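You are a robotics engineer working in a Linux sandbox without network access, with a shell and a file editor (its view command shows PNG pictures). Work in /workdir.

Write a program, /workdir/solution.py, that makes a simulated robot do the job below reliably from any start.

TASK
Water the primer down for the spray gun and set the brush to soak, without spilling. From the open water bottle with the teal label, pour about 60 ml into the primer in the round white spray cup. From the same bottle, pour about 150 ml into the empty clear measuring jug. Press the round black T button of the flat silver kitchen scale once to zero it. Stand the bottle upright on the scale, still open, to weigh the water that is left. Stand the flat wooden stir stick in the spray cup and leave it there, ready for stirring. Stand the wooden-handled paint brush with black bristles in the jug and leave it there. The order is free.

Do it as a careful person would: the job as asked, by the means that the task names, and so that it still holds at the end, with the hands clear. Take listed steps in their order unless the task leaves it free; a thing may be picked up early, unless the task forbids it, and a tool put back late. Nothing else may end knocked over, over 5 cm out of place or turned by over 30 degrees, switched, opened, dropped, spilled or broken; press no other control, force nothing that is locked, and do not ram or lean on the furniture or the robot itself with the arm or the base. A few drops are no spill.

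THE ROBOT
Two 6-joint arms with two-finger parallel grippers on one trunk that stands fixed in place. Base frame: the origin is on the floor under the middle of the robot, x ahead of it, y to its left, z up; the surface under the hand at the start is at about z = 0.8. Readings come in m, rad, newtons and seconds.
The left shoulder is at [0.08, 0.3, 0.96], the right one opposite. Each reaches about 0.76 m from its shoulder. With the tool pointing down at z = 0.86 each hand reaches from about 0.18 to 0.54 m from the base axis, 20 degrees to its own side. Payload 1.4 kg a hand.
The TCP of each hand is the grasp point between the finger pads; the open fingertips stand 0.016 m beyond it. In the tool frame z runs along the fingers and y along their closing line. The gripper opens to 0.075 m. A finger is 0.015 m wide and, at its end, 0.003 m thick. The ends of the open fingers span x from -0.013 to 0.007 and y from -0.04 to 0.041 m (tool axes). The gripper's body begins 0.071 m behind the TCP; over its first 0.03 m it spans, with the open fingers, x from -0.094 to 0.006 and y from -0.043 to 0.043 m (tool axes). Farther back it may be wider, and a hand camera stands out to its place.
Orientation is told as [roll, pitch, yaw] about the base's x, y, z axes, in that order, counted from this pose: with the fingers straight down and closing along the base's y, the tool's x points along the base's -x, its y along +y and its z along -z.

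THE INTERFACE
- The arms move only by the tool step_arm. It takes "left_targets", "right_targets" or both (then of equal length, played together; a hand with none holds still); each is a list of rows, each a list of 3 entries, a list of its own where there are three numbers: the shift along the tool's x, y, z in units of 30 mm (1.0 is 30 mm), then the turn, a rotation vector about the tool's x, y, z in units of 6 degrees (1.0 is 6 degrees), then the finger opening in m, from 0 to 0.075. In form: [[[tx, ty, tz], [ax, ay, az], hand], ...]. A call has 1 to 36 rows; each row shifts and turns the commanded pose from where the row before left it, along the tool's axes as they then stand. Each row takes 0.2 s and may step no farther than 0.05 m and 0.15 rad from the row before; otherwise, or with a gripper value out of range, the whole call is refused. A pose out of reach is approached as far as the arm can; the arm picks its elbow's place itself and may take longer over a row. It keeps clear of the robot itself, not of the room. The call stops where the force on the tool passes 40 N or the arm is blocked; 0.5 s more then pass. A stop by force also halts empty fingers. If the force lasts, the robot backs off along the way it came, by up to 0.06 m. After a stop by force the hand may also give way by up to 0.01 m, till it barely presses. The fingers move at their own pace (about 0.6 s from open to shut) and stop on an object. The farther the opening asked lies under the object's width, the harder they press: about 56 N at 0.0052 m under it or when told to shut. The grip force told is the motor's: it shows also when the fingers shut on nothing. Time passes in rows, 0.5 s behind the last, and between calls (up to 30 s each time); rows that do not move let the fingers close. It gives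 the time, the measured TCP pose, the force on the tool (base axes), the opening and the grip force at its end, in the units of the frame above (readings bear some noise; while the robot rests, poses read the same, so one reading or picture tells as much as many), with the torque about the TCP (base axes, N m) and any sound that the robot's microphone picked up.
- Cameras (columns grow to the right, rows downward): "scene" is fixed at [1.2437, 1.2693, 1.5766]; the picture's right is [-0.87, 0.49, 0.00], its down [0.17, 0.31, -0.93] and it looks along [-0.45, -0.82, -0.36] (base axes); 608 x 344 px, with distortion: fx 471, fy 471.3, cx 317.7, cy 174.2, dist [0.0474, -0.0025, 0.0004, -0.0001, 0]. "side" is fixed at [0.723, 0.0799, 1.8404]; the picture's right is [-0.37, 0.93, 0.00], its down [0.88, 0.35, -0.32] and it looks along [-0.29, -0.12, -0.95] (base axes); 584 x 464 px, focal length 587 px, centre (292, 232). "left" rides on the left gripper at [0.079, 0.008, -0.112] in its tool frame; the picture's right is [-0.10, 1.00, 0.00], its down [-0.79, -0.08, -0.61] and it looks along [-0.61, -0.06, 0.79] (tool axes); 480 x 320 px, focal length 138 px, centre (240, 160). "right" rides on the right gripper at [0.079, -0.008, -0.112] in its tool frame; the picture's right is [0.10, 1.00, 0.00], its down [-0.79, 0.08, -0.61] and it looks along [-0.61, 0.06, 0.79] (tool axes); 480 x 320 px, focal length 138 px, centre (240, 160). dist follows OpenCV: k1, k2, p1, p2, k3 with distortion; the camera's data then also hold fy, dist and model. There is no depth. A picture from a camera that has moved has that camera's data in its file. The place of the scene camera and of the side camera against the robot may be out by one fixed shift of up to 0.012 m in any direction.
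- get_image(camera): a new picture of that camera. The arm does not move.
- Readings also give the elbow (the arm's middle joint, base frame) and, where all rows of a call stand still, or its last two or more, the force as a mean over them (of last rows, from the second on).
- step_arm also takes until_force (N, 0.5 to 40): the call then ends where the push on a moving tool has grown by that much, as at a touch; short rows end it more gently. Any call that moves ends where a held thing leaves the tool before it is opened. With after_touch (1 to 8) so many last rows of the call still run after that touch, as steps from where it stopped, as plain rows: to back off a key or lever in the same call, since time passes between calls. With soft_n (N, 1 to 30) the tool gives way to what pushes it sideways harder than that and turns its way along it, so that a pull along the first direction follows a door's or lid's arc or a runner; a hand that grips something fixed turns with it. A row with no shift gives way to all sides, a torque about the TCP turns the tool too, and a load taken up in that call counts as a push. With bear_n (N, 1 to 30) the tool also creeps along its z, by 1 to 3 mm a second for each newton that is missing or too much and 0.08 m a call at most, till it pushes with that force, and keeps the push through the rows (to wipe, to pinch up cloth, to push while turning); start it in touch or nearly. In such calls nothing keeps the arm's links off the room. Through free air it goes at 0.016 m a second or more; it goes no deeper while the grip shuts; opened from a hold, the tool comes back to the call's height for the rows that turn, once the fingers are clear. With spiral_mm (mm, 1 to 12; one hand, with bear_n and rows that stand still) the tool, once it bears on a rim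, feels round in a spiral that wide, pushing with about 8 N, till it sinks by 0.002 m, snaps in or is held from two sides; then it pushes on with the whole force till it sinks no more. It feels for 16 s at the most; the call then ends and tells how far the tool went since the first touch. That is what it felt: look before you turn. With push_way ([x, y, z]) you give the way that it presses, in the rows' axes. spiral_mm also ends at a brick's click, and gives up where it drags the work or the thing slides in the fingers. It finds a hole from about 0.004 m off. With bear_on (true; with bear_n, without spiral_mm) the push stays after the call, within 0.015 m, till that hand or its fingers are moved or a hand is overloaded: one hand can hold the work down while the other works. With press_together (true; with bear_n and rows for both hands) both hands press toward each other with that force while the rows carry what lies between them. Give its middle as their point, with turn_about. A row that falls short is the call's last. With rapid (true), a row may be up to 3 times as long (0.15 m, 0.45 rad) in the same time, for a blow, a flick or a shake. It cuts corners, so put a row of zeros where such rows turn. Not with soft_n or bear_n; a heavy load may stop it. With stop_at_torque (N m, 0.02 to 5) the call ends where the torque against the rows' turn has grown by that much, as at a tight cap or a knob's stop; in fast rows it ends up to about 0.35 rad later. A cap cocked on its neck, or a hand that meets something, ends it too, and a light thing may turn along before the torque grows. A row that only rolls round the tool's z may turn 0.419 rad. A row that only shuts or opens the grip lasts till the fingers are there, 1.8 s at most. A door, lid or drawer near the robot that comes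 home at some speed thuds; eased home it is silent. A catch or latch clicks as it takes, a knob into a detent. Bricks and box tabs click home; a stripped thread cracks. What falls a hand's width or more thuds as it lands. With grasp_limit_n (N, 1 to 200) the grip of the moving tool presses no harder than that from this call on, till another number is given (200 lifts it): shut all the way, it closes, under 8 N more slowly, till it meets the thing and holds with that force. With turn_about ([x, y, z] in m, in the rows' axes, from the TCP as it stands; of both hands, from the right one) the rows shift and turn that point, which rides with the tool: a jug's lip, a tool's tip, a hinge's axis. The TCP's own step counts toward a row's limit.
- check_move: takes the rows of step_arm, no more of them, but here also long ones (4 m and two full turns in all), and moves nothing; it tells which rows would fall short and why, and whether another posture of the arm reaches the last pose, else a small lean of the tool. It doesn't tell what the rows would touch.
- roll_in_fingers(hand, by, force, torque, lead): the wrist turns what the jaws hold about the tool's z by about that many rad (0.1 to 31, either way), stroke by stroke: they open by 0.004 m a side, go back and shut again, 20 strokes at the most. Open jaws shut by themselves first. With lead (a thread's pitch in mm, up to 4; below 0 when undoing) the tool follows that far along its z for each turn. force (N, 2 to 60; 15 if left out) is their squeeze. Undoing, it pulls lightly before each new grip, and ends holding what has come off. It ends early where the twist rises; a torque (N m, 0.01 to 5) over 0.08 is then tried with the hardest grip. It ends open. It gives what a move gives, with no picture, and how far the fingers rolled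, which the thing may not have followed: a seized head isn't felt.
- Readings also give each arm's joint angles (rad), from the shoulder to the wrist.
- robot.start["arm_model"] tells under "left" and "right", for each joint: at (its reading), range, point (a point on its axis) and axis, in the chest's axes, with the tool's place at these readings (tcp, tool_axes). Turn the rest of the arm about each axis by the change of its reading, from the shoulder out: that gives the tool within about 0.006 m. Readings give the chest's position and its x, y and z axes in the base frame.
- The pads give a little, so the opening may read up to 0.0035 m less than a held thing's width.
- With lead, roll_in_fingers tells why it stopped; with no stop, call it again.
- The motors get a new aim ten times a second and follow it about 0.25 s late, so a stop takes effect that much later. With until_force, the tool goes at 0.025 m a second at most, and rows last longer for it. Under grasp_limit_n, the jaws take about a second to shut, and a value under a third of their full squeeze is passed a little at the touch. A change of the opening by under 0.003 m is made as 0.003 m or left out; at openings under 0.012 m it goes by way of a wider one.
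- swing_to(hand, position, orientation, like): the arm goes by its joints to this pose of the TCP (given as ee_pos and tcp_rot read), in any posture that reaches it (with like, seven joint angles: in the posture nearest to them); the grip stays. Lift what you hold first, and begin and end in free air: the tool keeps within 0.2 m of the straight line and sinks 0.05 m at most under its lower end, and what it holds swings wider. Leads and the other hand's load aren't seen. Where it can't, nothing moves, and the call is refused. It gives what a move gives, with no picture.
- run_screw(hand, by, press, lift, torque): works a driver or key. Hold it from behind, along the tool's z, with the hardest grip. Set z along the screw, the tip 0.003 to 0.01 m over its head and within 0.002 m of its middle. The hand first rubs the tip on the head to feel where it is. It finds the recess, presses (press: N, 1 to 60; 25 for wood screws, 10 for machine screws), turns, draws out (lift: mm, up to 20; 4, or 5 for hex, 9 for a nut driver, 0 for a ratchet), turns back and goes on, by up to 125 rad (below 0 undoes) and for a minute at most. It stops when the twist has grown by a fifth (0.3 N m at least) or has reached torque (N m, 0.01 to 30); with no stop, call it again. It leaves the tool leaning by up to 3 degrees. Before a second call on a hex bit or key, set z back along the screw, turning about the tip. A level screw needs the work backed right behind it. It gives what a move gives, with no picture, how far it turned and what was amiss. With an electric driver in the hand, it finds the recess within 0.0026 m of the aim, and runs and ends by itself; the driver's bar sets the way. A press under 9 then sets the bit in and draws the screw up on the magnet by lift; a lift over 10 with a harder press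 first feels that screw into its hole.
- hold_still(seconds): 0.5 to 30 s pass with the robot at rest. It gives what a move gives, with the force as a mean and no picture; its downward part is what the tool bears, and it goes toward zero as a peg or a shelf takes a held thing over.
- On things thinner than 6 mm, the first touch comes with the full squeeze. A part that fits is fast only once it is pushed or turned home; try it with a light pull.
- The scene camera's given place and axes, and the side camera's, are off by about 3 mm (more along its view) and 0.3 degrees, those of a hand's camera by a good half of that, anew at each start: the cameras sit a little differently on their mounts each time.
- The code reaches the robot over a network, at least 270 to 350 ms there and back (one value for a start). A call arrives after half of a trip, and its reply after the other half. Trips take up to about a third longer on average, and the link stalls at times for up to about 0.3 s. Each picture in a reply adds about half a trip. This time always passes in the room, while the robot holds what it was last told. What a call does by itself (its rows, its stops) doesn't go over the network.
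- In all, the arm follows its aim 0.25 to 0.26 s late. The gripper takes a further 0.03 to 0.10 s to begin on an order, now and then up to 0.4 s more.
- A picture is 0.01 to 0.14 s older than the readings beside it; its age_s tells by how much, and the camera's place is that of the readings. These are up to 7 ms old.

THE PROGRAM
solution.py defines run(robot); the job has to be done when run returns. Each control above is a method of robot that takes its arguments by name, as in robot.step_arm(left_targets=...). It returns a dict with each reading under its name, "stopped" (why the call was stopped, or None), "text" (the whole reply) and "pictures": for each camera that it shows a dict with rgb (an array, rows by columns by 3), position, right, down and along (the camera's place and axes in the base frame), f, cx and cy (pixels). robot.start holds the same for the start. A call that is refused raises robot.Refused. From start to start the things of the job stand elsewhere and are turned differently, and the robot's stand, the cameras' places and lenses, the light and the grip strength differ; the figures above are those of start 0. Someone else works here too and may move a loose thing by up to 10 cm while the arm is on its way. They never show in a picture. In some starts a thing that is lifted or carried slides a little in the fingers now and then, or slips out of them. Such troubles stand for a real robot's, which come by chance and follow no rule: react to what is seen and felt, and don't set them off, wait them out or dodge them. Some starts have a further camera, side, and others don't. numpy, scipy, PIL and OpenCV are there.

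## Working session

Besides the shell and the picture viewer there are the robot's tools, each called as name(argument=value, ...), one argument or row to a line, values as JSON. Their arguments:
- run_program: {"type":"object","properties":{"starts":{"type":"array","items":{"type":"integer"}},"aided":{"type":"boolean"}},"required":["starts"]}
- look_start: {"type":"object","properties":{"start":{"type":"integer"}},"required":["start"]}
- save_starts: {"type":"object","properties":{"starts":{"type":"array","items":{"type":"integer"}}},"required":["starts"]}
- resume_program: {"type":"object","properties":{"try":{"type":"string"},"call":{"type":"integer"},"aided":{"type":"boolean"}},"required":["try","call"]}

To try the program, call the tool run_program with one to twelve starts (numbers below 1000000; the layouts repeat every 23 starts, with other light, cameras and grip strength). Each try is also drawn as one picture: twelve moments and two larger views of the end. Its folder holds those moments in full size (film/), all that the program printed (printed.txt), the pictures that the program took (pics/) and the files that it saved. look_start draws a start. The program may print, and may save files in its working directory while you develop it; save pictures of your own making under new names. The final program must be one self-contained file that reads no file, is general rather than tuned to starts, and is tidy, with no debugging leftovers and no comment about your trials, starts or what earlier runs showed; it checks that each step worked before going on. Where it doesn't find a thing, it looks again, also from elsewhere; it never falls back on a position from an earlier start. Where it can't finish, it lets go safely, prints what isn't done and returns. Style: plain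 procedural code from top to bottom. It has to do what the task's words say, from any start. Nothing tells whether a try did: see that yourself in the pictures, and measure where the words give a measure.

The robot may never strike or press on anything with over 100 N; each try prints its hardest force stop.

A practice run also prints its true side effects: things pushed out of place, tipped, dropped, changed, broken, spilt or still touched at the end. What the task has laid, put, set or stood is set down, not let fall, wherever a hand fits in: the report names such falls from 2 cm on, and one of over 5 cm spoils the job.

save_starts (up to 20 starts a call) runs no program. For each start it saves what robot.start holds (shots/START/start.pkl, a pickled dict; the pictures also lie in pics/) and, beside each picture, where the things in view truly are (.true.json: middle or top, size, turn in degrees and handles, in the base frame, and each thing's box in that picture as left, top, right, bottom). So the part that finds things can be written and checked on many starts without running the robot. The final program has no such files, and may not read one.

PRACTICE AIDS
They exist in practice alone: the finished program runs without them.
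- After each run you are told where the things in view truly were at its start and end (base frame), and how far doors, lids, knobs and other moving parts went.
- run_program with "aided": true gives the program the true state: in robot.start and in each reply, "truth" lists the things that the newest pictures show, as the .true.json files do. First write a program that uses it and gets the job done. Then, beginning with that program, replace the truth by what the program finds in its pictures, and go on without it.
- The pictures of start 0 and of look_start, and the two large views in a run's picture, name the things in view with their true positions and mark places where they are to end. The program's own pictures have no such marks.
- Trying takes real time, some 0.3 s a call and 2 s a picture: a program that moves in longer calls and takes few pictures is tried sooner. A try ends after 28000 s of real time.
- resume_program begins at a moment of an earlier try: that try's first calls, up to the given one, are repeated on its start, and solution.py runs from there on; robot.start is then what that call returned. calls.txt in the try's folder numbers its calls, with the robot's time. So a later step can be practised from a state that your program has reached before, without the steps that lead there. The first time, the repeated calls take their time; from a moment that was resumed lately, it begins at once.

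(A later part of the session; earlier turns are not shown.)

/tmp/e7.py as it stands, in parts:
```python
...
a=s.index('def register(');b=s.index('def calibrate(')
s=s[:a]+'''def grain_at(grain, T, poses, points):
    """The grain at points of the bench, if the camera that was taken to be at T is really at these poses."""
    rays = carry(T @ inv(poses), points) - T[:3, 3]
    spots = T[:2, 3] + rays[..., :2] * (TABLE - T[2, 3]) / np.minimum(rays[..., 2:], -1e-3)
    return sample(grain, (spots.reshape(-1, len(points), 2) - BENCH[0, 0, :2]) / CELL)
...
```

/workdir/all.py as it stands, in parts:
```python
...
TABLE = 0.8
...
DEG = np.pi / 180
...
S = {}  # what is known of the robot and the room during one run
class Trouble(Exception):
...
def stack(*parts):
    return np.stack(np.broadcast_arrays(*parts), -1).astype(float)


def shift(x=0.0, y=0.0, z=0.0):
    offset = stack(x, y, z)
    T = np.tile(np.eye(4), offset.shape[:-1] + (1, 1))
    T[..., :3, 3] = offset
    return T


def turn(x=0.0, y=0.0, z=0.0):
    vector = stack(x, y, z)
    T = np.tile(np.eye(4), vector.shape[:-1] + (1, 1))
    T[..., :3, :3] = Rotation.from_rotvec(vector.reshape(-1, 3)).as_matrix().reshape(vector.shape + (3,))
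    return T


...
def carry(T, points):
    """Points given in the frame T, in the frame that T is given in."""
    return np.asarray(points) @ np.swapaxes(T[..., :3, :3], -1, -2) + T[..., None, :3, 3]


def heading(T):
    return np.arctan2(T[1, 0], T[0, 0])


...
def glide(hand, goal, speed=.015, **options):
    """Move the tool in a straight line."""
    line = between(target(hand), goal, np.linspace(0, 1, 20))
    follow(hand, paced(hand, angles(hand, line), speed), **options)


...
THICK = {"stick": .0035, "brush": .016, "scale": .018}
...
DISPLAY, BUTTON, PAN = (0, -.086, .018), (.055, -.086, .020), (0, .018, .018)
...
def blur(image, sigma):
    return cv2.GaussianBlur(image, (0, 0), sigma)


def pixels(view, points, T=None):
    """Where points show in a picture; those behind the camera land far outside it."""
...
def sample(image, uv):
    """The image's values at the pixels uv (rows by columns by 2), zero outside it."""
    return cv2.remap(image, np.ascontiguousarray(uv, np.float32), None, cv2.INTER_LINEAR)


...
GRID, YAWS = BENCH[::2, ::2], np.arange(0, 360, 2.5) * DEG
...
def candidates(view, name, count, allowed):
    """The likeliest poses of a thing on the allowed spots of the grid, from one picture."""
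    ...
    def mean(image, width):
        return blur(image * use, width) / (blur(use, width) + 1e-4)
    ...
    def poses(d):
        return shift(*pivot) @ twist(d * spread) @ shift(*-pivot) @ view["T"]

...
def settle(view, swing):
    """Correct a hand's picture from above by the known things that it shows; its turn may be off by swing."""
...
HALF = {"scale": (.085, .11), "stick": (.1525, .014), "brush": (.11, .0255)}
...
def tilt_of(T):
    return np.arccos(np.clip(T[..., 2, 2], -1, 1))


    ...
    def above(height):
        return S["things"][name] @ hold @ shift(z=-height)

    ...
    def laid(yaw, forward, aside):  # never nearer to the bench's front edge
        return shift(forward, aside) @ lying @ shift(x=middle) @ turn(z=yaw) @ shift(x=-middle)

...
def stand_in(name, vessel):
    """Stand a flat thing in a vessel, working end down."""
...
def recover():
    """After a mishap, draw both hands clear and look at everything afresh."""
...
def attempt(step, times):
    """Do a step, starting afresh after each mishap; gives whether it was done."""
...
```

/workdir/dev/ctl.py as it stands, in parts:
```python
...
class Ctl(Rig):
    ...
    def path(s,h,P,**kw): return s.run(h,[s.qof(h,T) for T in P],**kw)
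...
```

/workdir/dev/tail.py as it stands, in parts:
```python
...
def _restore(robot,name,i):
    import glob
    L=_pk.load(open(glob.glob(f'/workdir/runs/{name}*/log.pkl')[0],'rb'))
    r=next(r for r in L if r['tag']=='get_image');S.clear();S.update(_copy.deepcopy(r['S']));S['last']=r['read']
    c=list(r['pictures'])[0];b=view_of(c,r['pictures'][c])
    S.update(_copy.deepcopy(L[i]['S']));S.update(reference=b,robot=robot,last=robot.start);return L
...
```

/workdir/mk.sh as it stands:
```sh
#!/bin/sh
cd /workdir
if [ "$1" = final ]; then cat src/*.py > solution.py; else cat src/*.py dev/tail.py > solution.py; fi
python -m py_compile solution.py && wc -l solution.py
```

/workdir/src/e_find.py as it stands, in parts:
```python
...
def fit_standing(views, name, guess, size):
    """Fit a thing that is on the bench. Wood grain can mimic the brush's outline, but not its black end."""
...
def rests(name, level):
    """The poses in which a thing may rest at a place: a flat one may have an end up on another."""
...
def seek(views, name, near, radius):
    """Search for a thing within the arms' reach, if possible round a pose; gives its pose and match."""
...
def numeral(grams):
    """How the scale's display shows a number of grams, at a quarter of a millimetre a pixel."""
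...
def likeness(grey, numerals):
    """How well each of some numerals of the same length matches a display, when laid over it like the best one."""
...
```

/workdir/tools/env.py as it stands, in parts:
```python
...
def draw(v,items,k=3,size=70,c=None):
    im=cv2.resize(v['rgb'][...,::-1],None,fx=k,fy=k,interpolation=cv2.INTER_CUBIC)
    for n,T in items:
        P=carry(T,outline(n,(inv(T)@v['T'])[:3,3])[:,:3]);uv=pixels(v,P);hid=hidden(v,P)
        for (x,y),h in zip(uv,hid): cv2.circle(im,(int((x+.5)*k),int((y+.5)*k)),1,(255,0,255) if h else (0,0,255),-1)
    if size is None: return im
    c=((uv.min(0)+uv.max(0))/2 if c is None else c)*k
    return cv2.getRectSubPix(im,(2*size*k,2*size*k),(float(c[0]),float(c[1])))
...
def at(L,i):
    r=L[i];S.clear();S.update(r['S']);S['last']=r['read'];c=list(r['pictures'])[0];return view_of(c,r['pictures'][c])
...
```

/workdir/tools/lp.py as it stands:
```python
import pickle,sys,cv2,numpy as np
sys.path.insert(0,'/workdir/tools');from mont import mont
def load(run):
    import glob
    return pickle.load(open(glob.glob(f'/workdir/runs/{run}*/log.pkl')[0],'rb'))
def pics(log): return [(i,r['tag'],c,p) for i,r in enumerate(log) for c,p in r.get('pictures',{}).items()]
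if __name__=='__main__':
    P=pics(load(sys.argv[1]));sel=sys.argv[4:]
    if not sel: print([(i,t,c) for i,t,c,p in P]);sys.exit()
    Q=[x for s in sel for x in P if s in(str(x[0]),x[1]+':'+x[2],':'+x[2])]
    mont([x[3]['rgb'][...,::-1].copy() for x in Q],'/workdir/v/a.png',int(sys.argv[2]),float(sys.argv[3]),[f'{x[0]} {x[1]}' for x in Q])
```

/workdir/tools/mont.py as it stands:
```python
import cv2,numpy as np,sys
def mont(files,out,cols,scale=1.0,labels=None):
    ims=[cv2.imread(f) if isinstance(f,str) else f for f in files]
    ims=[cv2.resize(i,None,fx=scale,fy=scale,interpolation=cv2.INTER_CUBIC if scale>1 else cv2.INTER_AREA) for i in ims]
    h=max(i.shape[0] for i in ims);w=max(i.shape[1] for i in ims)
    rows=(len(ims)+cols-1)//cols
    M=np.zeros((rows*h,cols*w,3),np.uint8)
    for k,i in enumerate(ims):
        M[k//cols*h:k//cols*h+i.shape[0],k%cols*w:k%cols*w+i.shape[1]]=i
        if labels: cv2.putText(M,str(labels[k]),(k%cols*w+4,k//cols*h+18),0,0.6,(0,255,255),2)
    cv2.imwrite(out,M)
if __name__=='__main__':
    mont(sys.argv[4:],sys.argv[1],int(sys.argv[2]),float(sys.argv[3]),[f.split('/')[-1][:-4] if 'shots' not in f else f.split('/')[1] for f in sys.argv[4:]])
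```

```bash
cd /workdir; cat > tools/p1.py <<'E'
from env import *
L=load('054_start5511')
ims=[]
vs=[]
for i in (339,343,346):
    vs.append(at(L,i))
S['reference']=None
for v in vs[:2]: settle(v,.03);settle(v,.015)
pose,m=seek(vs,'stick',None,None);print(pose[:3,3],heading(pose)/DEG,tilt_of(pose)/DEG,m)
for v in vs:
    for c in candidates(v,'stick',3,np.ones(GRID.shape[:2],bool)):
        print(c[:2,3],round(heading(c)/DEG),[(round(tilt_of(g)/DEG,1),round(fit_standing(vs,'stick',g,.005)[1],2)) for g in rests('stick',c)])
ims=[draw(v,[('stick',pose)],4,70) for v in vs]
cv2.imwrite('v/a.png',np.hstack(ims))
E
python tools/p1.py; cat v/b6_*.txt
```

```text
[0.417 0.071 0.81 ] -102.26209125721095 3.9781061957010477 0.7128991927960113
[0.416 0.068] -103 [(np.float64(0.0), np.float64(0.54)), (np.float64(4.0), np.float64(0.71))]
[0.412 0.044] -103 [(np.float64(0.0), np.float64(0.46)), (np.float64(3.7), np.float64(0.54))]
[0.424 0.1  ] -103 [(np.float64(0.0), np.float64(0.45)), (np.float64(4.6), np.float64(0.54))]
[0.416 0.076] -103 [(np.float64(0.0), np.float64(0.55)), (np.float64(4.0), np.float64(0.71))]
[0.42 0.1 ] -103 [(np.float64(0.0), np.float64(0.45)), (np.float64(4.2), np.float64(0.56))]
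[0.408 0.044] -103 [(np.float64(0.0), np.float64(0.46)), (np.float64(3.4), np.float64(0.55))]
[ 0.468 -0.164] 52 [(np.float64(0.0), np.float64(0.18)), (np.float64(3.9), np.float64(0.18))]
[ 0.516 -0.104] 58 [(np.float64(0.0), np.float64(0.2)), (np.float64(3.1), np.float64(0.17))]
[ 0.5   -0.124] 55 [(np.float64(0.0), np.float64(0.16)), (np.float64(3.3), np.float64(0.14))]
```

View /workdir/v/a.png

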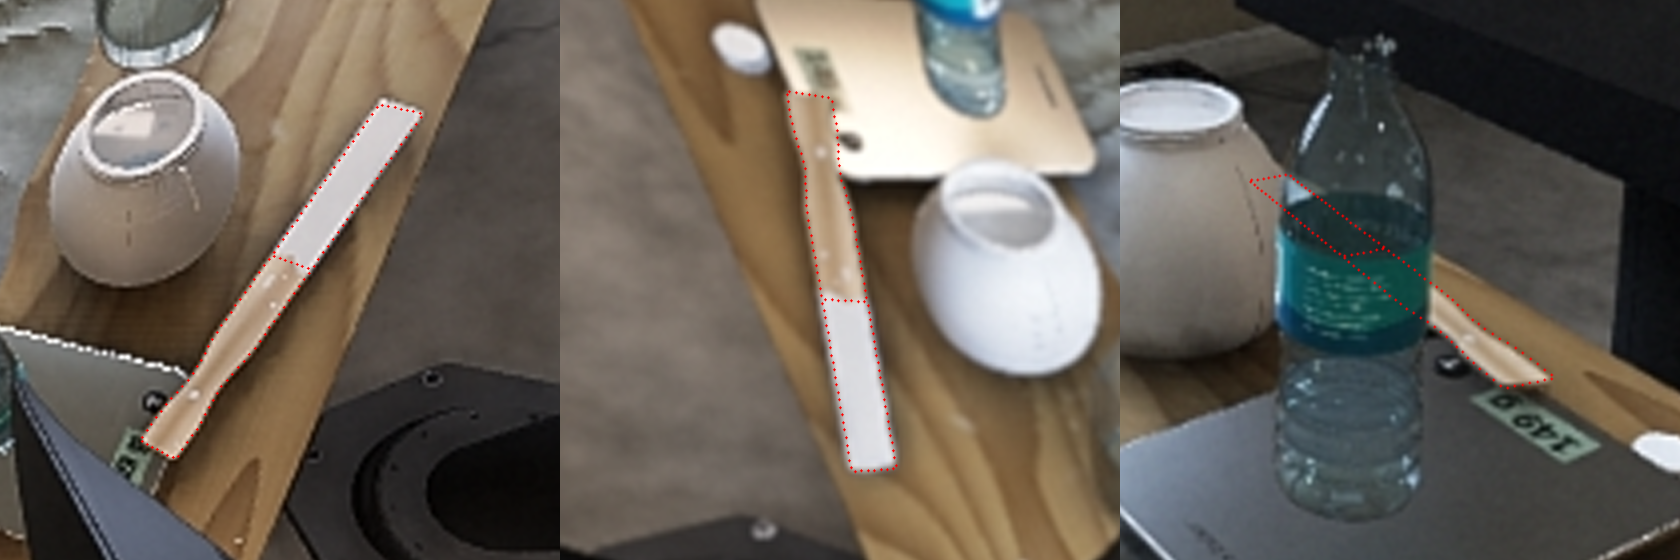

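```bash
cd /workdir; python - <<'E'
import sys
sys.path.insert(0,'tools'); from sub import sub
sub('E','''    """The poses in which a thing may rest at a place: a flat one may have an end up on another."""''','''    """The poses in which a thing may rest at a place: a flat one may lie on another, or have an end up on it."""''')
sub('E','''np.linspace(-1, 1, 61) * HALF[name][0]''','''np.arange(-30, 31) / 30 * HALF[name][0]''')
sub('E','''                poses.append(level @ shift(x=foot) @ turn(y=THICK[other] / (foot - ledge)) @ shift(x=-foot))
''','''                propped = level @ shift(x=foot) @ turn(y=THICK[other] / (foot - ledge)) @ shift(x=-foot)
                poses.append(propped if ledge else shift(z=THICK[other]) @ level)
''')
sub('G','''        glide(hand, above(-depth), .01)
''','''        glide(hand, above(-depth), .01)
        if S["things"][name][2, 3] > TABLE + .003:  # it does not lie on the bench itself
            break
''')
sub('G','''    def laid(yaw, forward, aside):  # never nearer to the bench's front edge
        return shift(forward, aside) @ lying @ shift(x=middle) @ turn(z=yaw) @ shift(x=-middle)
''','''    def laid(yaw, forward, aside):  # never nearer to the bench's front edge
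        x, y, _, _ = lying @ (middle, 0, 0, 1)
        return shift(x + forward, y + aside, TABLE) @ turn(z=heading(lying) + yaw) @ shift(x=-middle)
''')
E
sed -n 320,330p runs/054_start5511/calls.txt | cut -c1-150; ls dev; cat dev/resume* 2>/dev/null | head -30; cat v/b6_*.txt
```

```text
320 1063.5 s step_arm
321 1065.0 s step_arm
322 1066.9 s step_arm
323 1069.9 s step_arm
324 1070.3 s get_image
325 1075.8 s step_arm
326 1077.0 s step_arm
327 1081.5 s step_arm
328 1082.6 s swing_to
329 1088.3 s step_arm
330 1088.6 s get_image
__pycache__
cam.py
ctl.py
exp_dip.py
kin.py
reg.py
tail.py
```

```bash
cd /workdir; cat > dev/resume.py <<'E'
def _run(robot):
    L=_restore(robot,'054_start5511',326)
    now=dict(S);i=next(i for i,r in enumerate(L) if len(r['S'].get('things',{}))==6)
    S['things']=_copy.deepcopy(L[i]['S']['things']);S['poured']=dict(jug=0,cup=0)
    for sw in (.06,.02,.01): settle(S['reference'],sw)
    S.update(things=now['things'],poured=now['poured'])
    recover()
    print(attempt(lambda:stand_in('stick','cup'),4))
E
./mk.sh; cat v/b6_*.txt
```

```text
1769 solution.py
```

resume_program(
  try="054_start5511",
  call=325,
  aided=true,
)

```text
start 5511: the program ran to its end; ended at 1230 s after 47 calls; force stops 0; side effects: none; picture: runs/055_start5511/film.png
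truly, at the start (base frame, m): kitchen scale tare button middle [0.454, 0.175, 0.819], slid to -0.0 (shut 0.0, open 0.002); water bottle middle [0.718, 0.087, 0.9], turned -149.0 degrees; spray cup middle [0.522, 0.024, 0.859], turned -9.0 degrees; measuring jug middle [0.57, -0.175, 0.872], turned -90.0 degrees; kitchen scale pan top [0.558, 0.23, 0.818], turned -90.0 degrees; stir stick middle [0.42, 0.03, 0.802], turned -90.0 degrees; paint brush middle [0.419, -0.265, 0.808], turned -180.0 degrees; water bottle cap middle [0.41, 0.27, 0.805], turned -90.0 degrees; kitchen scale middle [0.54, 0.23, 0.809], turned -90.0 degrees
truly, at the end (base frame, m): kitchen scale tare button middle [0.454, 0.175, 0.819], slid to -0.0 (shut 0.0, open 0.002); water bottle middle [0.558, 0.223, 0.917], turned -90.0 degrees; spray cup middle [0.522, 0.024, 0.859], turned -9.0 degrees; measuring jug middle [0.57, -0.175, 0.872], turned -90.0 degrees; kitchen scale pan top [0.558, 0.23, 0.818], turned -90.0 degrees; stir stick middle [0.565, 0.014, 0.936], turned 165.0 degrees; paint brush middle [0.419, -0.265, 0.808], turned -180.0 degrees; water bottle cap middle [0.41, 0.27, 0.805], turned -90.0 degrees; kitchen scale middle [0.54, 0.23, 0.809], turned -90.0 degrees
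truly, parts that move: kitchen scale tare button slides from 0 (shut) to 2 (open) mm: -0 at the start, -0 to 2 on the way, -0 at the end
True
```

```bash
cd /workdir; mv dev/resume.py dev/resume_5511.txt; cat v/b6_*.txt; ps aux | grep b6 | head; grep -v "^ *[lr] #" runs/055_start5511/out.txt | grep -v "fit all\|reg \|park" | cut -c1-170 | head -40
```

```text
245 3.091561628847706
('051_start4806', 411, '159', None)
('051_start4806', 444, '159', None)
('047_start4626', 130, 'None', 201)
('048_start4815', 63, 'None', 346)
('050_start4815', 87, 'None', 218)
245 3.078071639002586
('054_start5500', 223, '57', 157)
agent    17400  0.0  0.0   4320  2668 ?        S    01:51   0:00 grep b6
> recover #1 t=1075.8 real=1874
 plan [0. 0.] cost 0.00
 plan [0. 0.] cost 0.00
 > lookout left #3 t=1083.3 real=1880
 > lookout right #7 t=1095.9 real=1890
 survey sca 0.75/145>0.75[10  8] bot 0.59/230>0.59[10  9] cup 0.65/193>0.65[9 7] jug 0.43/194>0.43 sti 0.14/189>0.72[9 7] bru 0.47/110>0.50[ 7 14] ['stick']
> stand_in stick cup #12 t=1108.9 real=1922
 > take_flat stick cup #12 t=1108.9 real=1922
  plan [-0.044 -0.022 -0.527  0.118] cost 1.03
  plan [ 0.    -0.08   0.411  0.105] cost 4.83
  > pick left stick #12 t=1108.9 real=1922
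   plan bent cost 0.04
   survey sca 0.82/61[10  8] bot 0.57/124[10  9] cup 0.63/62[9 7] jug 0.54/69 sti 0.30/58[9 7] bru 0.41/42[ 7 14] 
   cal left None [19 -4 -4] [2.7 2.7 4.1] q=0.31
   fit stick left14 q=0.90 w=82 moved [ 1 -2  0] [-0.  -0.  -0.2] | vs truth [10  5 -2] tilt 3.6/8
   cal left None [19 -4 -4] [2.7 2.7 4.1] q=0.27
   fit stick left16 q=0.91 w=83 moved [1 2 0] [-0.  -0.   0.2] | vs truth [11  7 -2] tilt 3.6/8
   plan [-0.019  0.002] cost 2.14
   fit stick left22 q=0.94 w=56 moved [-1 -2  0] [ 0.1 -1.3  0.3] | vs truth [ 9  3 -1] tilt 2.5/8
   fit stick left22 q=0.93 w=55 moved [ -3 -13  -1] [ 0.  -2.6  0. ] | vs truth [ 9  3 -2] tilt 1.3/8
   fit stick left22 q=0.94 w=55 moved [0 0 0] [0.  0.1 0.1] | vs truth [ 9  3 -2] tilt 1.4/8
   fit stick left22 q=0.93 w=56 moved [ 1 10  1] [ 0.  -2.4 -0. ] | vs truth [ 9  3 -1] tilt 1.5/8
   fit stick left22 q=0.94 w=55 moved [0 0 0] [-0.   0.   0.1] | vs truth [ 9  3 -1] tilt 1.5/8
   fit stick left22 q=0.86 w=54 moved [ 0  1 -1] [ 0.  -0.9  0. ] | vs truth [17 40  1] tilt 2.9/8
   fit stick left22 q=0.85 w=55 moved [0 0 0] [ 0.  -0.   0.1] | vs truth [17 40  1] tilt 2.9/8
   fit stick left22 q=0.83 w=58 moved [ 4 23  2] [ 0.  -0.4  0. ] | vs truth [ 7 -8 -2] tilt 3.4/8
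   fit stick left22 q=0.94 w=56 moved [ 2 10  0] [ 0.  -0.7  0.4] | vs truth [ 9  3 -1] tilt 2.7/8
 plan [-0.017  0.103] cost 0.00
 plan bent cost 1.09
 survey sca 0.88/61[10  8] bot 0.63/124[10  9] cup 0.65/62[9 7] jug 0.54/69 bru 0.42/42[ 7 14] 
 fit stick left26 q=1.07 w=55 moved [3 0 0] [-0.1  0.9 -0. ] | vs truth [14  9 -2] tilt 84.6/85
 fit stick left26 q=1.05 w=53 moved [  1   0 -12] [ 0.   1.1 -0. ] | vs truth [14  9 -2] tilt 84.8/85
 fit stick left26 q=1.06 w=53 moved [0 0 0] [ 0.3 -0.1  0. ] | vs truth [14  9 -2] tilt 84.7/85
 fit stick left26 q=1.06 w=55 moved [ 4  0 12] [ 0.   1.1 -0. ] | vs truth [14  9 -3] tilt 84.8/85
 fit stick left26 q=1.07 w=55 moved [0 0 0] [ 0.1 -0.2 -0. ] | vs truth [14  9 -2] tilt 84.6/85
 fit stick left26 q=0.90 w=57 moved [ 2  1 -8] [-0.  -0.6  0. ] | vs truth [18  9 25] tilt 83.1/85
 fit stick left26 q=0.98 w=57 moved [ -1   0 -11] [-0.  -0.5 -0.1] | vs truth [17  9 14] tilt 82.7/85
 fit stick left26 q=0.85 w=58 moved [ 6  0 22] [ 0.  3. -0.] | vs truth [ 14   9 -16] tilt 86.7/85
 fit stick left26 q=1.04 w=53 moved [ 1  0 13] [ 0.2 -1.4  0.2] | vs truth [14  9 -3] tilt 85.3/85
 fit stick scene25 q=1.01 w=80 moved [-3  1  1] [0.6 0.9 0.2] | vs truth [11  9 -1] tilt 85.4/85
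```

```bash
cd /workdir; cat > tools/b7.py <<'E'
from env import *
D=pickle.load(open('v/dispall.pkl','rb'));N=[numeral(g) for g in range(600)];ims=[]
def grey(v,sc,k):
    x,y=np.meshgrid(np.arange(-.04,.04,.00025)*k,np.arange(.018,-.018,-.00025)*k)
    g=sample(v['rgb'],pixels(v,carry(sc,stack(x,y,0)+DISPLAY))).mean(2).astype(np.float32);return g/(blur(cv2.dilate(g,np.ones((25,25))),6)+1)
for a,i,g,v,sc in D:
    if (a,i) in (('051_start4806',411),('051_start4806',444),('047_start4626', 130),('048_start4815', 63),('050_start4815', 87)):
        for k in (1,1.06,.94):
            G_=grey(v,sc,k);m=np.r_[likeness(G_,N[:100])-.055,likeness(G_,N[100:])];o=np.argsort(-m)[:4];print(a,i,k,o,m[o])
        ims.append(np.clip(grey(v,sc,1)*230,0,255))
cv2.imwrite('v/a.png',np.hstack(ims))
E
python tools/b7.py; grep -h "WEIGH\|display" runs/051_start4806/out.txt runs/047_start4626/out.txt
```

```text
051_start4806 411 1 [111 171 311 211] [0.414 0.395 0.391 0.39 ]
051_start4806 411 1.06 [111 171 311 211] [0.412 0.393 0.39  0.388]
051_start4806 411 0.94 [113 213 110 119] [0.448 0.429 0.429 0.428]
051_start4806 444 1 [113 173 313 213] [0.453 0.439 0.437 0.434]
051_start4806 444 1.06 [171 111 311 371] [0.371 0.371 0.349 0.349]
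051_start4806 444 0.94 [113 173 313 213] [0.454 0.441 0.439 0.436]
047_start4626 130 1 [ 80  88 314 414] [0.607 0.59  0.589 0.583]
047_start4626 130 1.06 [580 560 500 550] [0.62  0.618 0.615 0.614]
047_start4626 130 0.94 [201 291 261 281] [0.95  0.917 0.915 0.913]
048_start4815 63 1 [346 348 246 340] [0.936 0.914 0.906 0.905]
048_start4815 63 1.06 [346 348 345 340] [0.961 0.939 0.933 0.932]
048_start4815 63 0.94 [46 48 40 45] [0.791 0.761 0.754 0.749]
050_start4815 87 1 [218 216 213 210] [0.959 0.934 0.928 0.919]
050_start4815 87 1.06 [218 216 213 210] [0.959 0.934 0.928 0.919]
050_start4815 87 0.94 [18 16 13 10] [0.805 0.773 0.767 0.755]
 display 346
WEIGH 346 {'jug': 0, 'cup': 0} bias 0.0
 display 346
WEIGH 346 {'jug': 0, 'cup': 0} bias 0.0
 display 346
WEIGH 346 {'jug': 0, 'cup': 0} bias 0.0
 display 229
WEIGH 229 {'jug': 117, 'cup': 0} bias -1.03
 display 210
WEIGH 210 {'jug': 136, 'cup': 0} bias -0.74
 display 197
WEIGH 197 {'jug': 149, 'cup': 0} bias -0.76
 display 197
WEIGH 197 {'jug': 149, 'cup': 0} bias -0.76
 display 159
WEIGH 159 {'jug': 149, 'cup': 38} bias -0.58
 display 159
WEIGH 159 {'jug': 149, 'cup': 38} bias -0.58
 display 159
WEIGH 159 {'jug': 149, 'cup': 38} bias -0.58
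 display 159
WEIGH 159 {'jug': 149, 'cup': 38} bias -0.58
 display 159
WEIGH 159 {'jug': 149, 'cup': 38} bias -0.58
 display None
 display 159
WEIGH 159 {'jug': 149, 'cup': 38} bias -0.58
 display 159
WEIGH 159 {'jug': 149, 'cup': 38} bias -0.58
 display None
 display 159
WEIGH 159 {'jug': 149, 'cup': 38} bias -0.58
 display None
 display 159
WEIGH 159 {'jug': 149, 'cup': 38} bias -0.58
 display 140
WEIGH 140 {'jug': 149, 'cup': 57} bias -0.66
 display 346
WEIGH 346 {'jug': 0, 'cup': 0} bias 0.0
 display 259
WEIGH 259 {'jug': 87, 'cup': 0} bias 0.51
 display 216
WEIGH 216 {'jug': 130, 'cup': 0} bias 0.52
 display None
 display 201
WEIGH 201 {'jug': 145, 'cup': 0} bias 0.59
 display 145
WEIGH 145 {'jug': 145, 'cup': 56} bias -0.23[ WARN:0@15.228] global loadsave.cpp:1063 imwrite_ Unsupported depth image for selected encoder is fallbacked to CV_8U.
```

View /workdir/v/a.png

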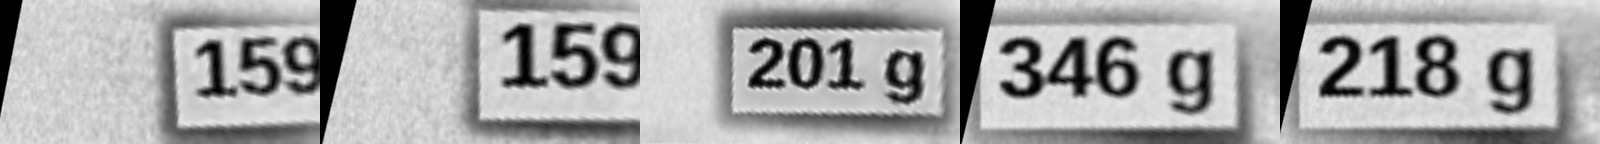

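```bash
cd /workdir; ls dev; ./mk.sh final; awk 'length>120' solution.py; python -m pyflakes solution.py 2>&1 | head; cp -r src /tmp/src_v13
```

```text
__pycache__
cam.py
ctl.py
exp_dip.py
kin.py
reg.py
resume_5511.txt
tail.py
1679 solution.py
python3.13: No module named pyflakes
```

run_program(
  starts=[6003,6004,6005,6006,6007,6008,6009,6010,6011,6012,6013,6014],
)

```text
start 6003: the program ran to its end; ended at 867 s after 313 calls; force stops 0; side effects: none; picture: runs/056_start6003/film.png
truly, at the start (base frame, m): kitchen scale tare button middle [0.454, 0.125, 0.819], slid to -0.0 (shut 0.0, open 0.002); water bottle middle [0.704, 0.036, 0.9], turned -119.0 degrees; spray cup middle [0.532, 0.006, 0.859], turned -175.0 degrees; measuring jug middle [0.599, -0.176, 0.873], turned 6.0 degrees; kitchen scale pan top [0.558, 0.18, 0.818], turned -90.0 degrees; stir stick middle [0.42, -0.02, 0.802], turned -90.0 degrees; paint brush middle [0.419, -0.315, 0.808], turned -180.0 degrees; water bottle cap middle [0.41, 0.22, 0.805], turned -90.0 degrees; kitchen scale middle [0.54, 0.18, 0.809], turned -90.0 degrees
truly, at the end (base frame, m): kitchen scale tare button middle [0.454, 0.125, 0.819], slid to -0.0 (shut 0.0, open 0.002); water bottle middle [0.565, 0.183, 0.918], turned 71.0 degrees; spray cup middle [0.532, 0.006, 0.859], turned -175.0 degrees; measuring jug middle [0.599, -0.176, 0.873], turned 6.0 degrees; kitchen scale pan top [0.558, 0.18, 0.818], turned -90.0 degrees; stir stick middle [0.573, 0.01, 0.934], turned -174.0 degrees; paint brush middle [0.604, -0.171, 0.901], turned -166.0 degrees; water bottle cap middle [0.41, 0.22, 0.805], turned -90.0 degrees; kitchen scale middle [0.54, 0.18, 0.809], turned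 -90.0 degrees
truly, parts that move: kitchen scale tare button slides from 0 (shut) to 2 (open) mm: -0 at the start, -0 to 2 on the way, -0 at the end
By the scale, the jug got 148 ml and the cup 59 ml.

start 6004: the program ran to its end; ended at 797 s after 297 calls; force stops 0; side effects: none; picture: runs/056_start6004/film.png
truly, at the start (base frame, m): kitchen scale tare button middle [0.454, 0.225, 0.819], slid to -0.0 (shut 0.0, open 0.002); water bottle middle [0.723, 0.149, 0.9], turned 26.0 degrees; spray cup middle [0.577, 0.085, 0.86], turned 79.0 degrees; measuring jug middle [0.57, -0.125, 0.872], turned -90.0 degrees; kitchen scale pan top [0.558, 0.28, 0.818], turned -90.0 degrees; stir stick middle [0.388, 0.124, 0.802], turned 92.0 degrees; paint brush middle [0.419, -0.215, 0.808], turned -180.0 degrees; water bottle cap middle [0.41, 0.32, 0.805], turned -90.0 degrees; kitchen scale middle [0.54, 0.28, 0.809], turned -90.0 degrees
truly, at the end (base frame, m): kitchen scale tare button middle [0.454, 0.225, 0.819], slid to -0.0 (shut 0.0, open 0.002); water bottle middle [0.564, 0.278, 0.918], turned 134.0 degrees; spray cup middle [0.577, 0.085, 0.86], turned 79.0 degrees; measuring jug middle [0.57, -0.125, 0.872], turned -90.0 degrees; kitchen scale pan top [0.558, 0.28, 0.818], turned -90.0 degrees; stir stick middle [0.605, 0.052, 0.935], turned 131.0 degrees; paint brush middle [0.589, -0.101, 0.9], turned -148.0 degrees; water bottle cap middle [0.41, 0.32, 0.805], turned -90.0 degrees; kitchen scale middle [0.54, 0.28, 0.809], turned -90.0 degrees
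truly, parts that move: kitchen scale tare button slides from 0 (shut) to 2 (open) mm: -0 at the start, -0 to 2 on the way, -0 at the end
By the scale, the jug got 149 ml and the cup 63 ml.

start 6005: the program ran to its end; ended at 706 s after 267 calls; force stops 0; side effects: none; picture: runs/056_start6005/film.png
truly, at the start (base frame, m): kitchen scale tare button middle [0.404, 0.225, 0.819], slid to -0.0 (shut 0.0, open 0.002); water bottle middle [0.766, 0.191, 0.9], turned -144.0 degrees; spray cup middle [0.473, 0.073, 0.859], turned -71.0 degrees; measuring jug middle [0.56, -0.134, 0.873], turned 85.0 degrees; kitchen scale pan top [0.508, 0.28, 0.818], turned -90.0 degrees; stir stick middle [0.33, 0.058, 0.802], turned 93.0 degrees; paint brush middle [0.369, -0.215, 0.808], turned -180.0 degrees; water bottle cap middle [0.36, 0.32, 0.805], turned -90.0 degrees; kitchen scale middle [0.49, 0.28, 0.809], turned -90.0 degrees
truly, at the end (base frame, m): kitchen scale tare button middle [0.404, 0.225, 0.819], slid to -0.0 (shut 0.0, open 0.002); water bottle middle [0.512, 0.284, 0.918], turned -96.0 degrees; spray cup middle [0.473, 0.073, 0.859], turned -71.0 degrees; measuring jug middle [0.563, -0.142, 0.873], turned 87.0 degrees; kitchen scale pan top [0.508, 0.28, 0.818], turned -90.0 degrees; stir stick middle [0.516, 0.083, 0.936], turned -168.0 degrees; paint brush middle [0.577, -0.143, 0.9], turned -138.0 degrees; water bottle cap middle [0.36, 0.32, 0.805], turned -90.0 degrees; kitchen scale middle [0.49, 0.28, 0.809], turned -90.0 degrees
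truly, parts that move: kitchen scale tare button slides from 0 (shut) to 2 (open) mm: -0 at the start, -0 to 2 on the way, -0 at the end
By the scale, the jug got 146 ml and the cup 57 ml.

start 6006: the program ran to its end; ended at 924 s after 337 calls; force stops 0; side effects: none; picture: runs/056_start6006/film.png
truly, at the start (base frame, m): kitchen scale tare button middle [0.404, 0.175, 0.819], slid to -0.0 (shut 0.0, open 0.002); water bottle middle [0.697, 0.063, 0.9], turned 111.0 degrees; spray cup middle [0.543, 0.034, 0.86], turned -18.0 degrees; measuring jug middle [0.568, -0.154, 0.873], turned 2.0 degrees; kitchen scale pan top [0.508, 0.23, 0.818], turned -90.0 degrees; stir stick middle [0.37, 0.03, 0.802], turned -90.0 degrees; paint brush middle [0.369, -0.265, 0.808], turned -180.0 degrees; water bottle cap middle [0.36, 0.27, 0.805], turned -90.0 degrees; kitchen scale middle [0.49, 0.23, 0.809], turned -90.0 degrees
truly, at the end (base frame, m): kitchen scale tare button middle [0.404, 0.175, 0.819], slid to -0.0 (shut 0.0, open 0.002); water bottle middle [0.514, 0.227, 0.918], turned 47.0 degrees; spray cup middle [0.543, 0.034, 0.86], turned -18.0 degrees; measuring jug middle [0.57, -0.155, 0.873], turned 2.0 degrees; kitchen scale pan top [0.508, 0.23, 0.818], turned -90.0 degrees; stir stick middle [0.585, 0.023, 0.936], turned 166.0 degrees; paint brush middle [0.576, -0.158, 0.901], turned -176.0 degrees; water bottle cap middle [0.36, 0.27, 0.805], turned -90.0 degrees; kitchen scale middle [0.49, 0.23, 0.809], turned -90.0 degrees
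truly, parts that move: kitchen scale tare button slides from 0 (shut) to 2 (open) mm: -0 at the start, -0 to 1.2 on the way, -0 at the end
By the scale, the jug got 148 ml and the cup 67 ml.

start 6007: the program ran to its end; ended at 746 s after 270 calls; force stops 0; side effects: none; picture: runs/056_start6007/film.png
truly, at the start (base frame, m): kitchen scale tare button middle [0.404, 0.175, 0.819], slid to -0.0 (shut 0.0, open 0.002); water bottle middle [0.701, 0.051, 0.9], turned -78.0 degrees; spray cup middle [0.539, 0.014, 0.86], turned -108.0 degrees; measuring jug middle [0.532, -0.161, 0.873], turned -179.0 degrees; kitchen scale pan top [0.508, 0.23, 0.818], turned -90.0 degrees; stir stick middle [0.396, -0.037, 0.802], turned 98.0 degrees; paint brush middle [0.369, -0.265, 0.808], turned -180.0 degrees; water bottle cap middle [0.36, 0.27, 0.805], turned -90.0 degrees; kitchen scale middle [0.49, 0.23, 0.809], turned -90.0 degrees
truly, at the end (base frame, m): kitchen scale tare button middle [0.404, 0.175, 0.819], slid to -0.0 (shut 0.0, open 0.002); water bottle middle [0.51, 0.243, 0.918], turned 120.0 degrees; spray cup middle [0.539, 0.014, 0.86], turned -108.0 degrees; measuring jug middle [0.534, -0.16, 0.873], turned -178.0 degrees; kitchen scale pan top [0.508, 0.23, 0.818], turned -90.0 degrees; stir stick middle [0.586, 0.009, 0.939], turned 174.0 degrees; paint brush middle [0.561, -0.143, 0.901], turned -117.0 degrees; water bottle cap middle [0.36, 0.27, 0.805], turned -90.0 degrees; kitchen scale middle [0.49, 0.23, 0.809], turned -90.0 degrees
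truly, parts that move: kitchen scale tare button slides from 0 (shut) to 2 (open) mm: -0 at the start, -0 to 2 on the way, -0 at the end
By the scale, the jug got 147 ml and the cup 64 ml.

start 6008: the program ran to its end; ended at 750 s after 274 calls; force stops 0; side effects: none; picture: runs/056_start6008/film.png
truly, at the start (base frame, m): kitchen scale tare button middle [0.454, 0.175, 0.819], slid to -0.0 (shut 0.0, open 0.002); water bottle middle [0.778, 0.157, 0.9], turned -77.0 degrees; spray cup middle [0.611, 0.016, 0.86], turned -119.0 degrees; measuring jug middle [0.57, -0.175, 0.872], turned -90.0 degrees; kitchen scale pan top [0.558, 0.23, 0.818], turned -90.0 degrees; stir stick middle [0.383, -0.032, 0.802], turned -86.0 degrees; paint brush middle [0.419, -0.265, 0.808], turned -180.0 degrees; water bottle cap middle [0.41, 0.27, 0.805], turned -90.0 degrees; kitchen scale middle [0.54, 0.23, 0.809], turned -90.0 degrees
truly, at the end (base frame, m): kitchen scale tare button middle [0.454, 0.175, 0.819], slid to -0.0 (shut 0.0, open 0.002); water bottle middle [0.559, 0.227, 0.918], turned -49.0 degrees; spray cup middle [0.611, 0.016, 0.86], turned -119.0 degrees; measuring jug middle [0.57, -0.175, 0.872], turned -90.0 degrees; kitchen scale pan top [0.558, 0.23, 0.818], turned -90.0 degrees; stir stick middle [0.654, 0.016, 0.936], turned -179.0 degrees; paint brush middle [0.588, -0.148, 0.9], turned -139.0 degrees; water bottle cap middle [0.41, 0.27, 0.805], turned -90.0 degrees; kitchen scale middle [0.54, 0.23, 0.809], turned -90.0 degrees
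truly, parts that move: kitchen scale tare button slides from 0 (shut) to 2 (open) mm: -0 at the start, -0 to 2 on the way, -0 at the end
Mishap: the brush has been moved
By the scale, the jug got 144 ml and the cup 58 ml.

start 6009: the program ran to its end; ended at 1013 s after 330 calls; force stops 0; side effects: none; picture: runs/056_start6009/film.png
truly, at the start (base frame, m): kitchen scale tare button middle [0.504, 0.225, 0.819], slid to -0.0 (shut 0.0, open 0.002); water bottle middle [0.75, 0.052, 0.9], turned -29.0 degrees; spray cup middle [0.585, 0.085, 0.859], turned 93.0 degrees; measuring jug middle [0.593, -0.089, 0.872], turned -161.0 degrees; kitchen scale pan top [0.608, 0.28, 0.818], turned -90.0 degrees; stir stick middle [0.47, 0.08, 0.802], turned -90.0 degrees; paint brush middle [0.469, -0.215, 0.808], turned -180.0 degrees; water bottle cap middle [0.46, 0.32, 0.805], turned -90.0 degrees; kitchen scale middle [0.59, 0.28, 0.809], turned -90.0 degrees
truly, at the end (base frame, m): kitchen scale tare button middle [0.504, 0.225, 0.819], slid to -0.0 (shut 0.0, open 0.002); water bottle middle [0.601, 0.29, 0.917], turned 114.0 degrees; spray cup middle [0.585, 0.085, 0.859], turned 93.0 degrees; measuring jug middle [0.593, -0.089, 0.872], turned -161.0 degrees; kitchen scale pan top [0.608, 0.28, 0.818], turned -90.0 degrees; stir stick middle [0.606, 0.045, 0.937], turned 118.0 degrees; paint brush middle [0.606, -0.375, 0.808], turned 100.0 degrees; water bottle cap middle [0.46, 0.32, 0.805], turned -90.0 degrees; kitchen scale middle [0.59, 0.28, 0.809], turned -90.0 degrees
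truly, parts that move: kitchen scale tare button slides from 0 (shut) to 2 (open) mm: -0 at the start, -0 to 1.1 on the way, -0 at the end
Mishap: the arm was stopped: stopped in row 33 (right hand): the held thing left the tool; the commanded pose is now the measured one
Mishap: no room to take the brush
Mishap: no room to take the brush
Mishap: no room to take the brush
Mishap: no room to take the brush
Mishap: no room to take the brush
Mishap: no room to take the brush
Mishap: no room to take the brush
Not done: standing the brush in the jug
By the scale, the jug got 149 ml and the cup 59 ml.

start 6010: the program ran to its end; ended at 719 s after 263 calls; force stops 0; side effects: none; picture: runs/056_start6010/film.png
truly, at the start (base frame, m): kitchen scale tare button middle [0.354, 0.175, 0.819], slid to -0.0 (shut 0.0, open 0.002); water bottle middle [0.682, 0.081, 0.9], turned -138.0 degrees; spray cup middle [0.469, 0.045, 0.859], turned -4.0 degrees; measuring jug middle [0.462, -0.116, 0.872], turned 176.0 degrees; kitchen scale pan top [0.458, 0.23, 0.818], turned -90.0 degrees; stir stick middle [0.327, -0.027, 0.802], turned -89.0 degrees; paint brush middle [0.319, -0.265, 0.808], turned -180.0 degrees; kitchen scale middle [0.44, 0.23, 0.809], turned -90.0 degrees; water bottle cap middle [0.31, 0.27, 0.805], turned -90.0 degrees; paint can key middle [0.834, 0.271, 0.803], turned -51.0 degrees
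truly, at the end (base frame, m): kitchen scale tare button middle [0.354, 0.175, 0.819], slid to -0.0 (shut 0.0, open 0.002); water bottle middle [0.467, 0.232, 0.918], turned -64.0 degrees; spray cup middle [0.469, 0.045, 0.859], turned -4.0 degrees; measuring jug middle [0.462, -0.116, 0.872], turned 176.0 degrees; kitchen scale pan top [0.458, 0.23, 0.818], turned -90.0 degrees; stir stick middle [0.514, 0.042, 0.936], turned 176.0 degrees; paint brush middle [0.479, -0.096, 0.9], turned -100.0 degrees; water bottle cap middle [0.31, 0.27, 0.805], turned -90.0 degrees; kitchen scale middle [0.44, 0.23, 0.809], turned -90.0 degrees
truly, parts that move: kitchen scale tare button slides from 0 (shut) to 2 (open) mm: -0 at the start, -0 to 2 on the way, -0 at the end
By the scale, the jug got 148 ml and the cup 60 ml.

start 6011: the program ran to its end; ended at 802 s after 282 calls; force stops 1, the hardest at 40 N; side effects: none; picture: runs/056_start6011/film.png
truly, at the start (base frame, m): kitchen scale tare button middle [0.354, 0.075, 0.819], slid to -0.0 (shut 0.0, open 0.002); water bottle middle [0.688, 0.101, 0.9], turned 180.0 degrees; spray cup middle [0.466, -0.057, 0.859], turned -90.0 degrees; measuring jug middle [0.483, -0.216, 0.872], turned 5.0 degrees; kitchen scale pan top [0.458, 0.13, 0.818], turned -90.0 degrees; stir stick middle [0.277, -0.093, 0.802], turned -96.0 degrees; paint brush middle [0.319, -0.365, 0.808], turned -180.0 degrees; water bottle cap middle [0.31, 0.17, 0.805], turned -90.0 degrees; kitchen scale middle [0.44, 0.13, 0.809], turned -90.0 degrees
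truly, at the end (base frame, m): kitchen scale tare button middle [0.354, 0.075, 0.819], slid to -0.0 (shut 0.0, open 0.002); water bottle middle [0.466, 0.132, 0.917], turned -87.0 degrees; spray cup middle [0.466, -0.057, 0.859], turned -89.0 degrees; measuring jug middle [0.483, -0.216, 0.872], turned 5.0 degrees; kitchen scale pan top [0.458, 0.13, 0.818], turned -90.0 degrees; stir stick middle [0.51, -0.057, 0.936], turned -178.0 degrees; paint brush middle [0.328, -0.351, 0.808], turned 153.0 degrees; water bottle cap middle [0.31, 0.17, 0.805], turned -90.0 degrees; kitchen scale middle [0.44, 0.13, 0.809], turned -90.0 degrees
truly, parts that move: kitchen scale tare button slides from 0 (shut) to 2 (open) mm: -0 at the start, -0 to 2 on the way, -0 at the end
Mishap: the arm was stopped: stopped in row 1 (right hand): the force on the tool passed its limit at 40 N (the readings are from after the stop); the commanded pose is now the measured one
Mishap: no room to stand the brush
Mishap: no room to stand the brush
Mishap: no room to stand the brush
Mishap: no room to stand the brush
Mishap: no room to stand the brush
Mishap: no room to stand the brush
Mishap: no room to stand the brush
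Not done: standing the brush in the jug
By the scale, the jug got 143 ml and the cup 67 ml.

start 6012: the program ran to its end; ended at 789 s after 295 calls; force stops 0; side effects: none; picture: runs/056_start6012/film.png
truly, at the start (base frame, m): kitchen scale tare button middle [0.404, 0.225, 0.819], slid to -0.0 (shut 0.0, open 0.002); water bottle middle [0.753, 0.195, 0.9], turned -165.0 degrees; spray cup middle [0.551, 0.07, 0.86], turned -41.0 degrees; measuring jug middle [0.52, -0.125, 0.872], turned -90.0 degrees; kitchen scale pan top [0.508, 0.28, 0.818], turned -90.0 degrees; stir stick middle [0.37, 0.08, 0.802], turned -90.0 degrees; paint brush middle [0.369, -0.215, 0.808], turned -180.0 degrees; water bottle cap middle [0.36, 0.32, 0.805], turned -90.0 degrees; kitchen scale middle [0.49, 0.28, 0.809], turned -90.0 degrees
truly, at the end (base frame, m): kitchen scale tare button middle [0.404, 0.225, 0.819], slid to -0.0 (shut 0.0, open 0.002); water bottle middle [0.517, 0.278, 0.918], turned -109.0 degrees; spray cup middle [0.551, 0.07, 0.86], turned -41.0 degrees; measuring jug middle [0.52, -0.125, 0.872], turned -90.0 degrees; kitchen scale pan top [0.508, 0.28, 0.818], turned -90.0 degrees; stir stick middle [0.596, 0.077, 0.938], turned -168.0 degrees; paint brush middle [0.522, -0.079, 0.903], turned -121.0 degrees; water bottle cap middle [0.36, 0.32, 0.805], turned -90.0 degrees; kitchen scale middle [0.49, 0.28, 0.809], turned -90.0 degrees
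truly, parts that move: kitchen scale tare button slides from 0 (shut) to 2 (open) mm: -0 at the start, -0 to 2 on the way, -0 at the end
By the scale, the jug got 147 ml and the cup 63 ml.

start 6013: the program ran to its end; ended at 722 s after 265 calls; force stops 0; side effects: none; picture: runs/056_start6013/film.png
truly, at the start (base frame, m): kitchen scale tare button middle [0.354, 0.175, 0.819], slid to -0.0 (shut 0.0, open 0.002); water bottle middle [0.659, 0.017, 0.9], turned 136.0 degrees; spray cup middle [0.416, 0.049, 0.859], turned -166.0 degrees; measuring jug middle [0.47, -0.175, 0.872], turned -90.0 degrees; kitchen scale pan top [0.458, 0.23, 0.818], turned -90.0 degrees; stir stick middle [0.272, 0.062, 0.802], turned 96.0 degrees; paint brush middle [0.319, -0.265, 0.808], turned -180.0 degrees; kitchen scale middle [0.44, 0.23, 0.809], turned -90.0 degrees; water bottle cap middle [0.31, 0.27, 0.805], turned -90.0 degrees; paint can key middle [0.834, 0.271, 0.803], turned -51.0 degrees
truly, at the end (base frame, m): kitchen scale tare button middle [0.354, 0.175, 0.819], slid to -0.0 (shut 0.0, open 0.002); water bottle middle [0.464, 0.229, 0.917], turned 104.0 degrees; spray cup middle [0.416, 0.049, 0.859], turned -166.0 degrees; measuring jug middle [0.47, -0.175, 0.872], turned -90.0 degrees; kitchen scale pan top [0.458, 0.23, 0.818], turned -90.0 degrees; stir stick middle [0.455, 0.06, 0.933], turned -164.0 degrees; paint brush middle [0.485, -0.145, 0.9], turned -141.0 degrees; water bottle cap middle [0.31, 0.27, 0.805], turned -90.0 degrees; kitchen scale middle [0.44, 0.23, 0.809], turned -90.0 degrees
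truly, parts that move: kitchen scale tare button slides from 0 (shut) to 2 (open) mm: -0 at the start, -0 to 2 on the way, -0 at the end
By the scale, the jug got 145 ml and the cup 58 ml.

start 6014: the program ran to its end; ended at 871 s after 313 calls; force stops 0; side effects: none; picture: runs/056_start6014/film.png
truly, at the start (base frame, m): kitchen scale tare button middle [0.454, 0.225, 0.819], slid to -0.0 (shut 0.0, open 0.002); water bottle middle [0.727, 0.216, 0.9], turned -3.0 degrees; spray cup middle [0.557, 0.075, 0.859], turned 57.0 degrees; measuring jug middle [0.565, -0.114, 0.873], turned 179.0 degrees; kitchen scale pan top [0.558, 0.28, 0.818], turned -90.0 degrees; stir stick middle [0.386, 0.119, 0.802], turned -85.0 degrees; paint brush middle [0.419, -0.215, 0.808], turned -180.0 degrees; water bottle cap middle [0.41, 0.32, 0.805], turned -90.0 degrees; kitchen scale middle [0.54, 0.28, 0.809], turned -90.0 degrees
truly, at the end (base frame, m): kitchen scale tare button middle [0.454, 0.225, 0.819], slid to -0.0 (shut 0.0, open 0.002); water bottle middle [0.561, 0.29, 0.918], turned 169.0 degrees; spray cup middle [0.557, 0.075, 0.859], turned 57.0 degrees; measuring jug middle [0.566, -0.114, 0.873], turned -180.0 degrees; kitchen scale pan top [0.558, 0.28, 0.818], turned -90.0 degrees; stir stick middle [0.598, 0.07, 0.934], turned 173.0 degrees; paint brush middle [0.599, -0.101, 0.901], turned -138.0 degrees; water bottle cap middle [0.41, 0.32, 0.805], turned -90.0 degrees; kitchen scale middle [0.54, 0.28, 0.809], turned -90.0 degrees
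truly, parts that move: kitchen scale tare button slides from 0 (shut) to 2 (open) mm: -0 at the start, -0 to 2 on the way, -0 at the end
By the scale, the jug got 147 ml and the cup 59 ml.
```

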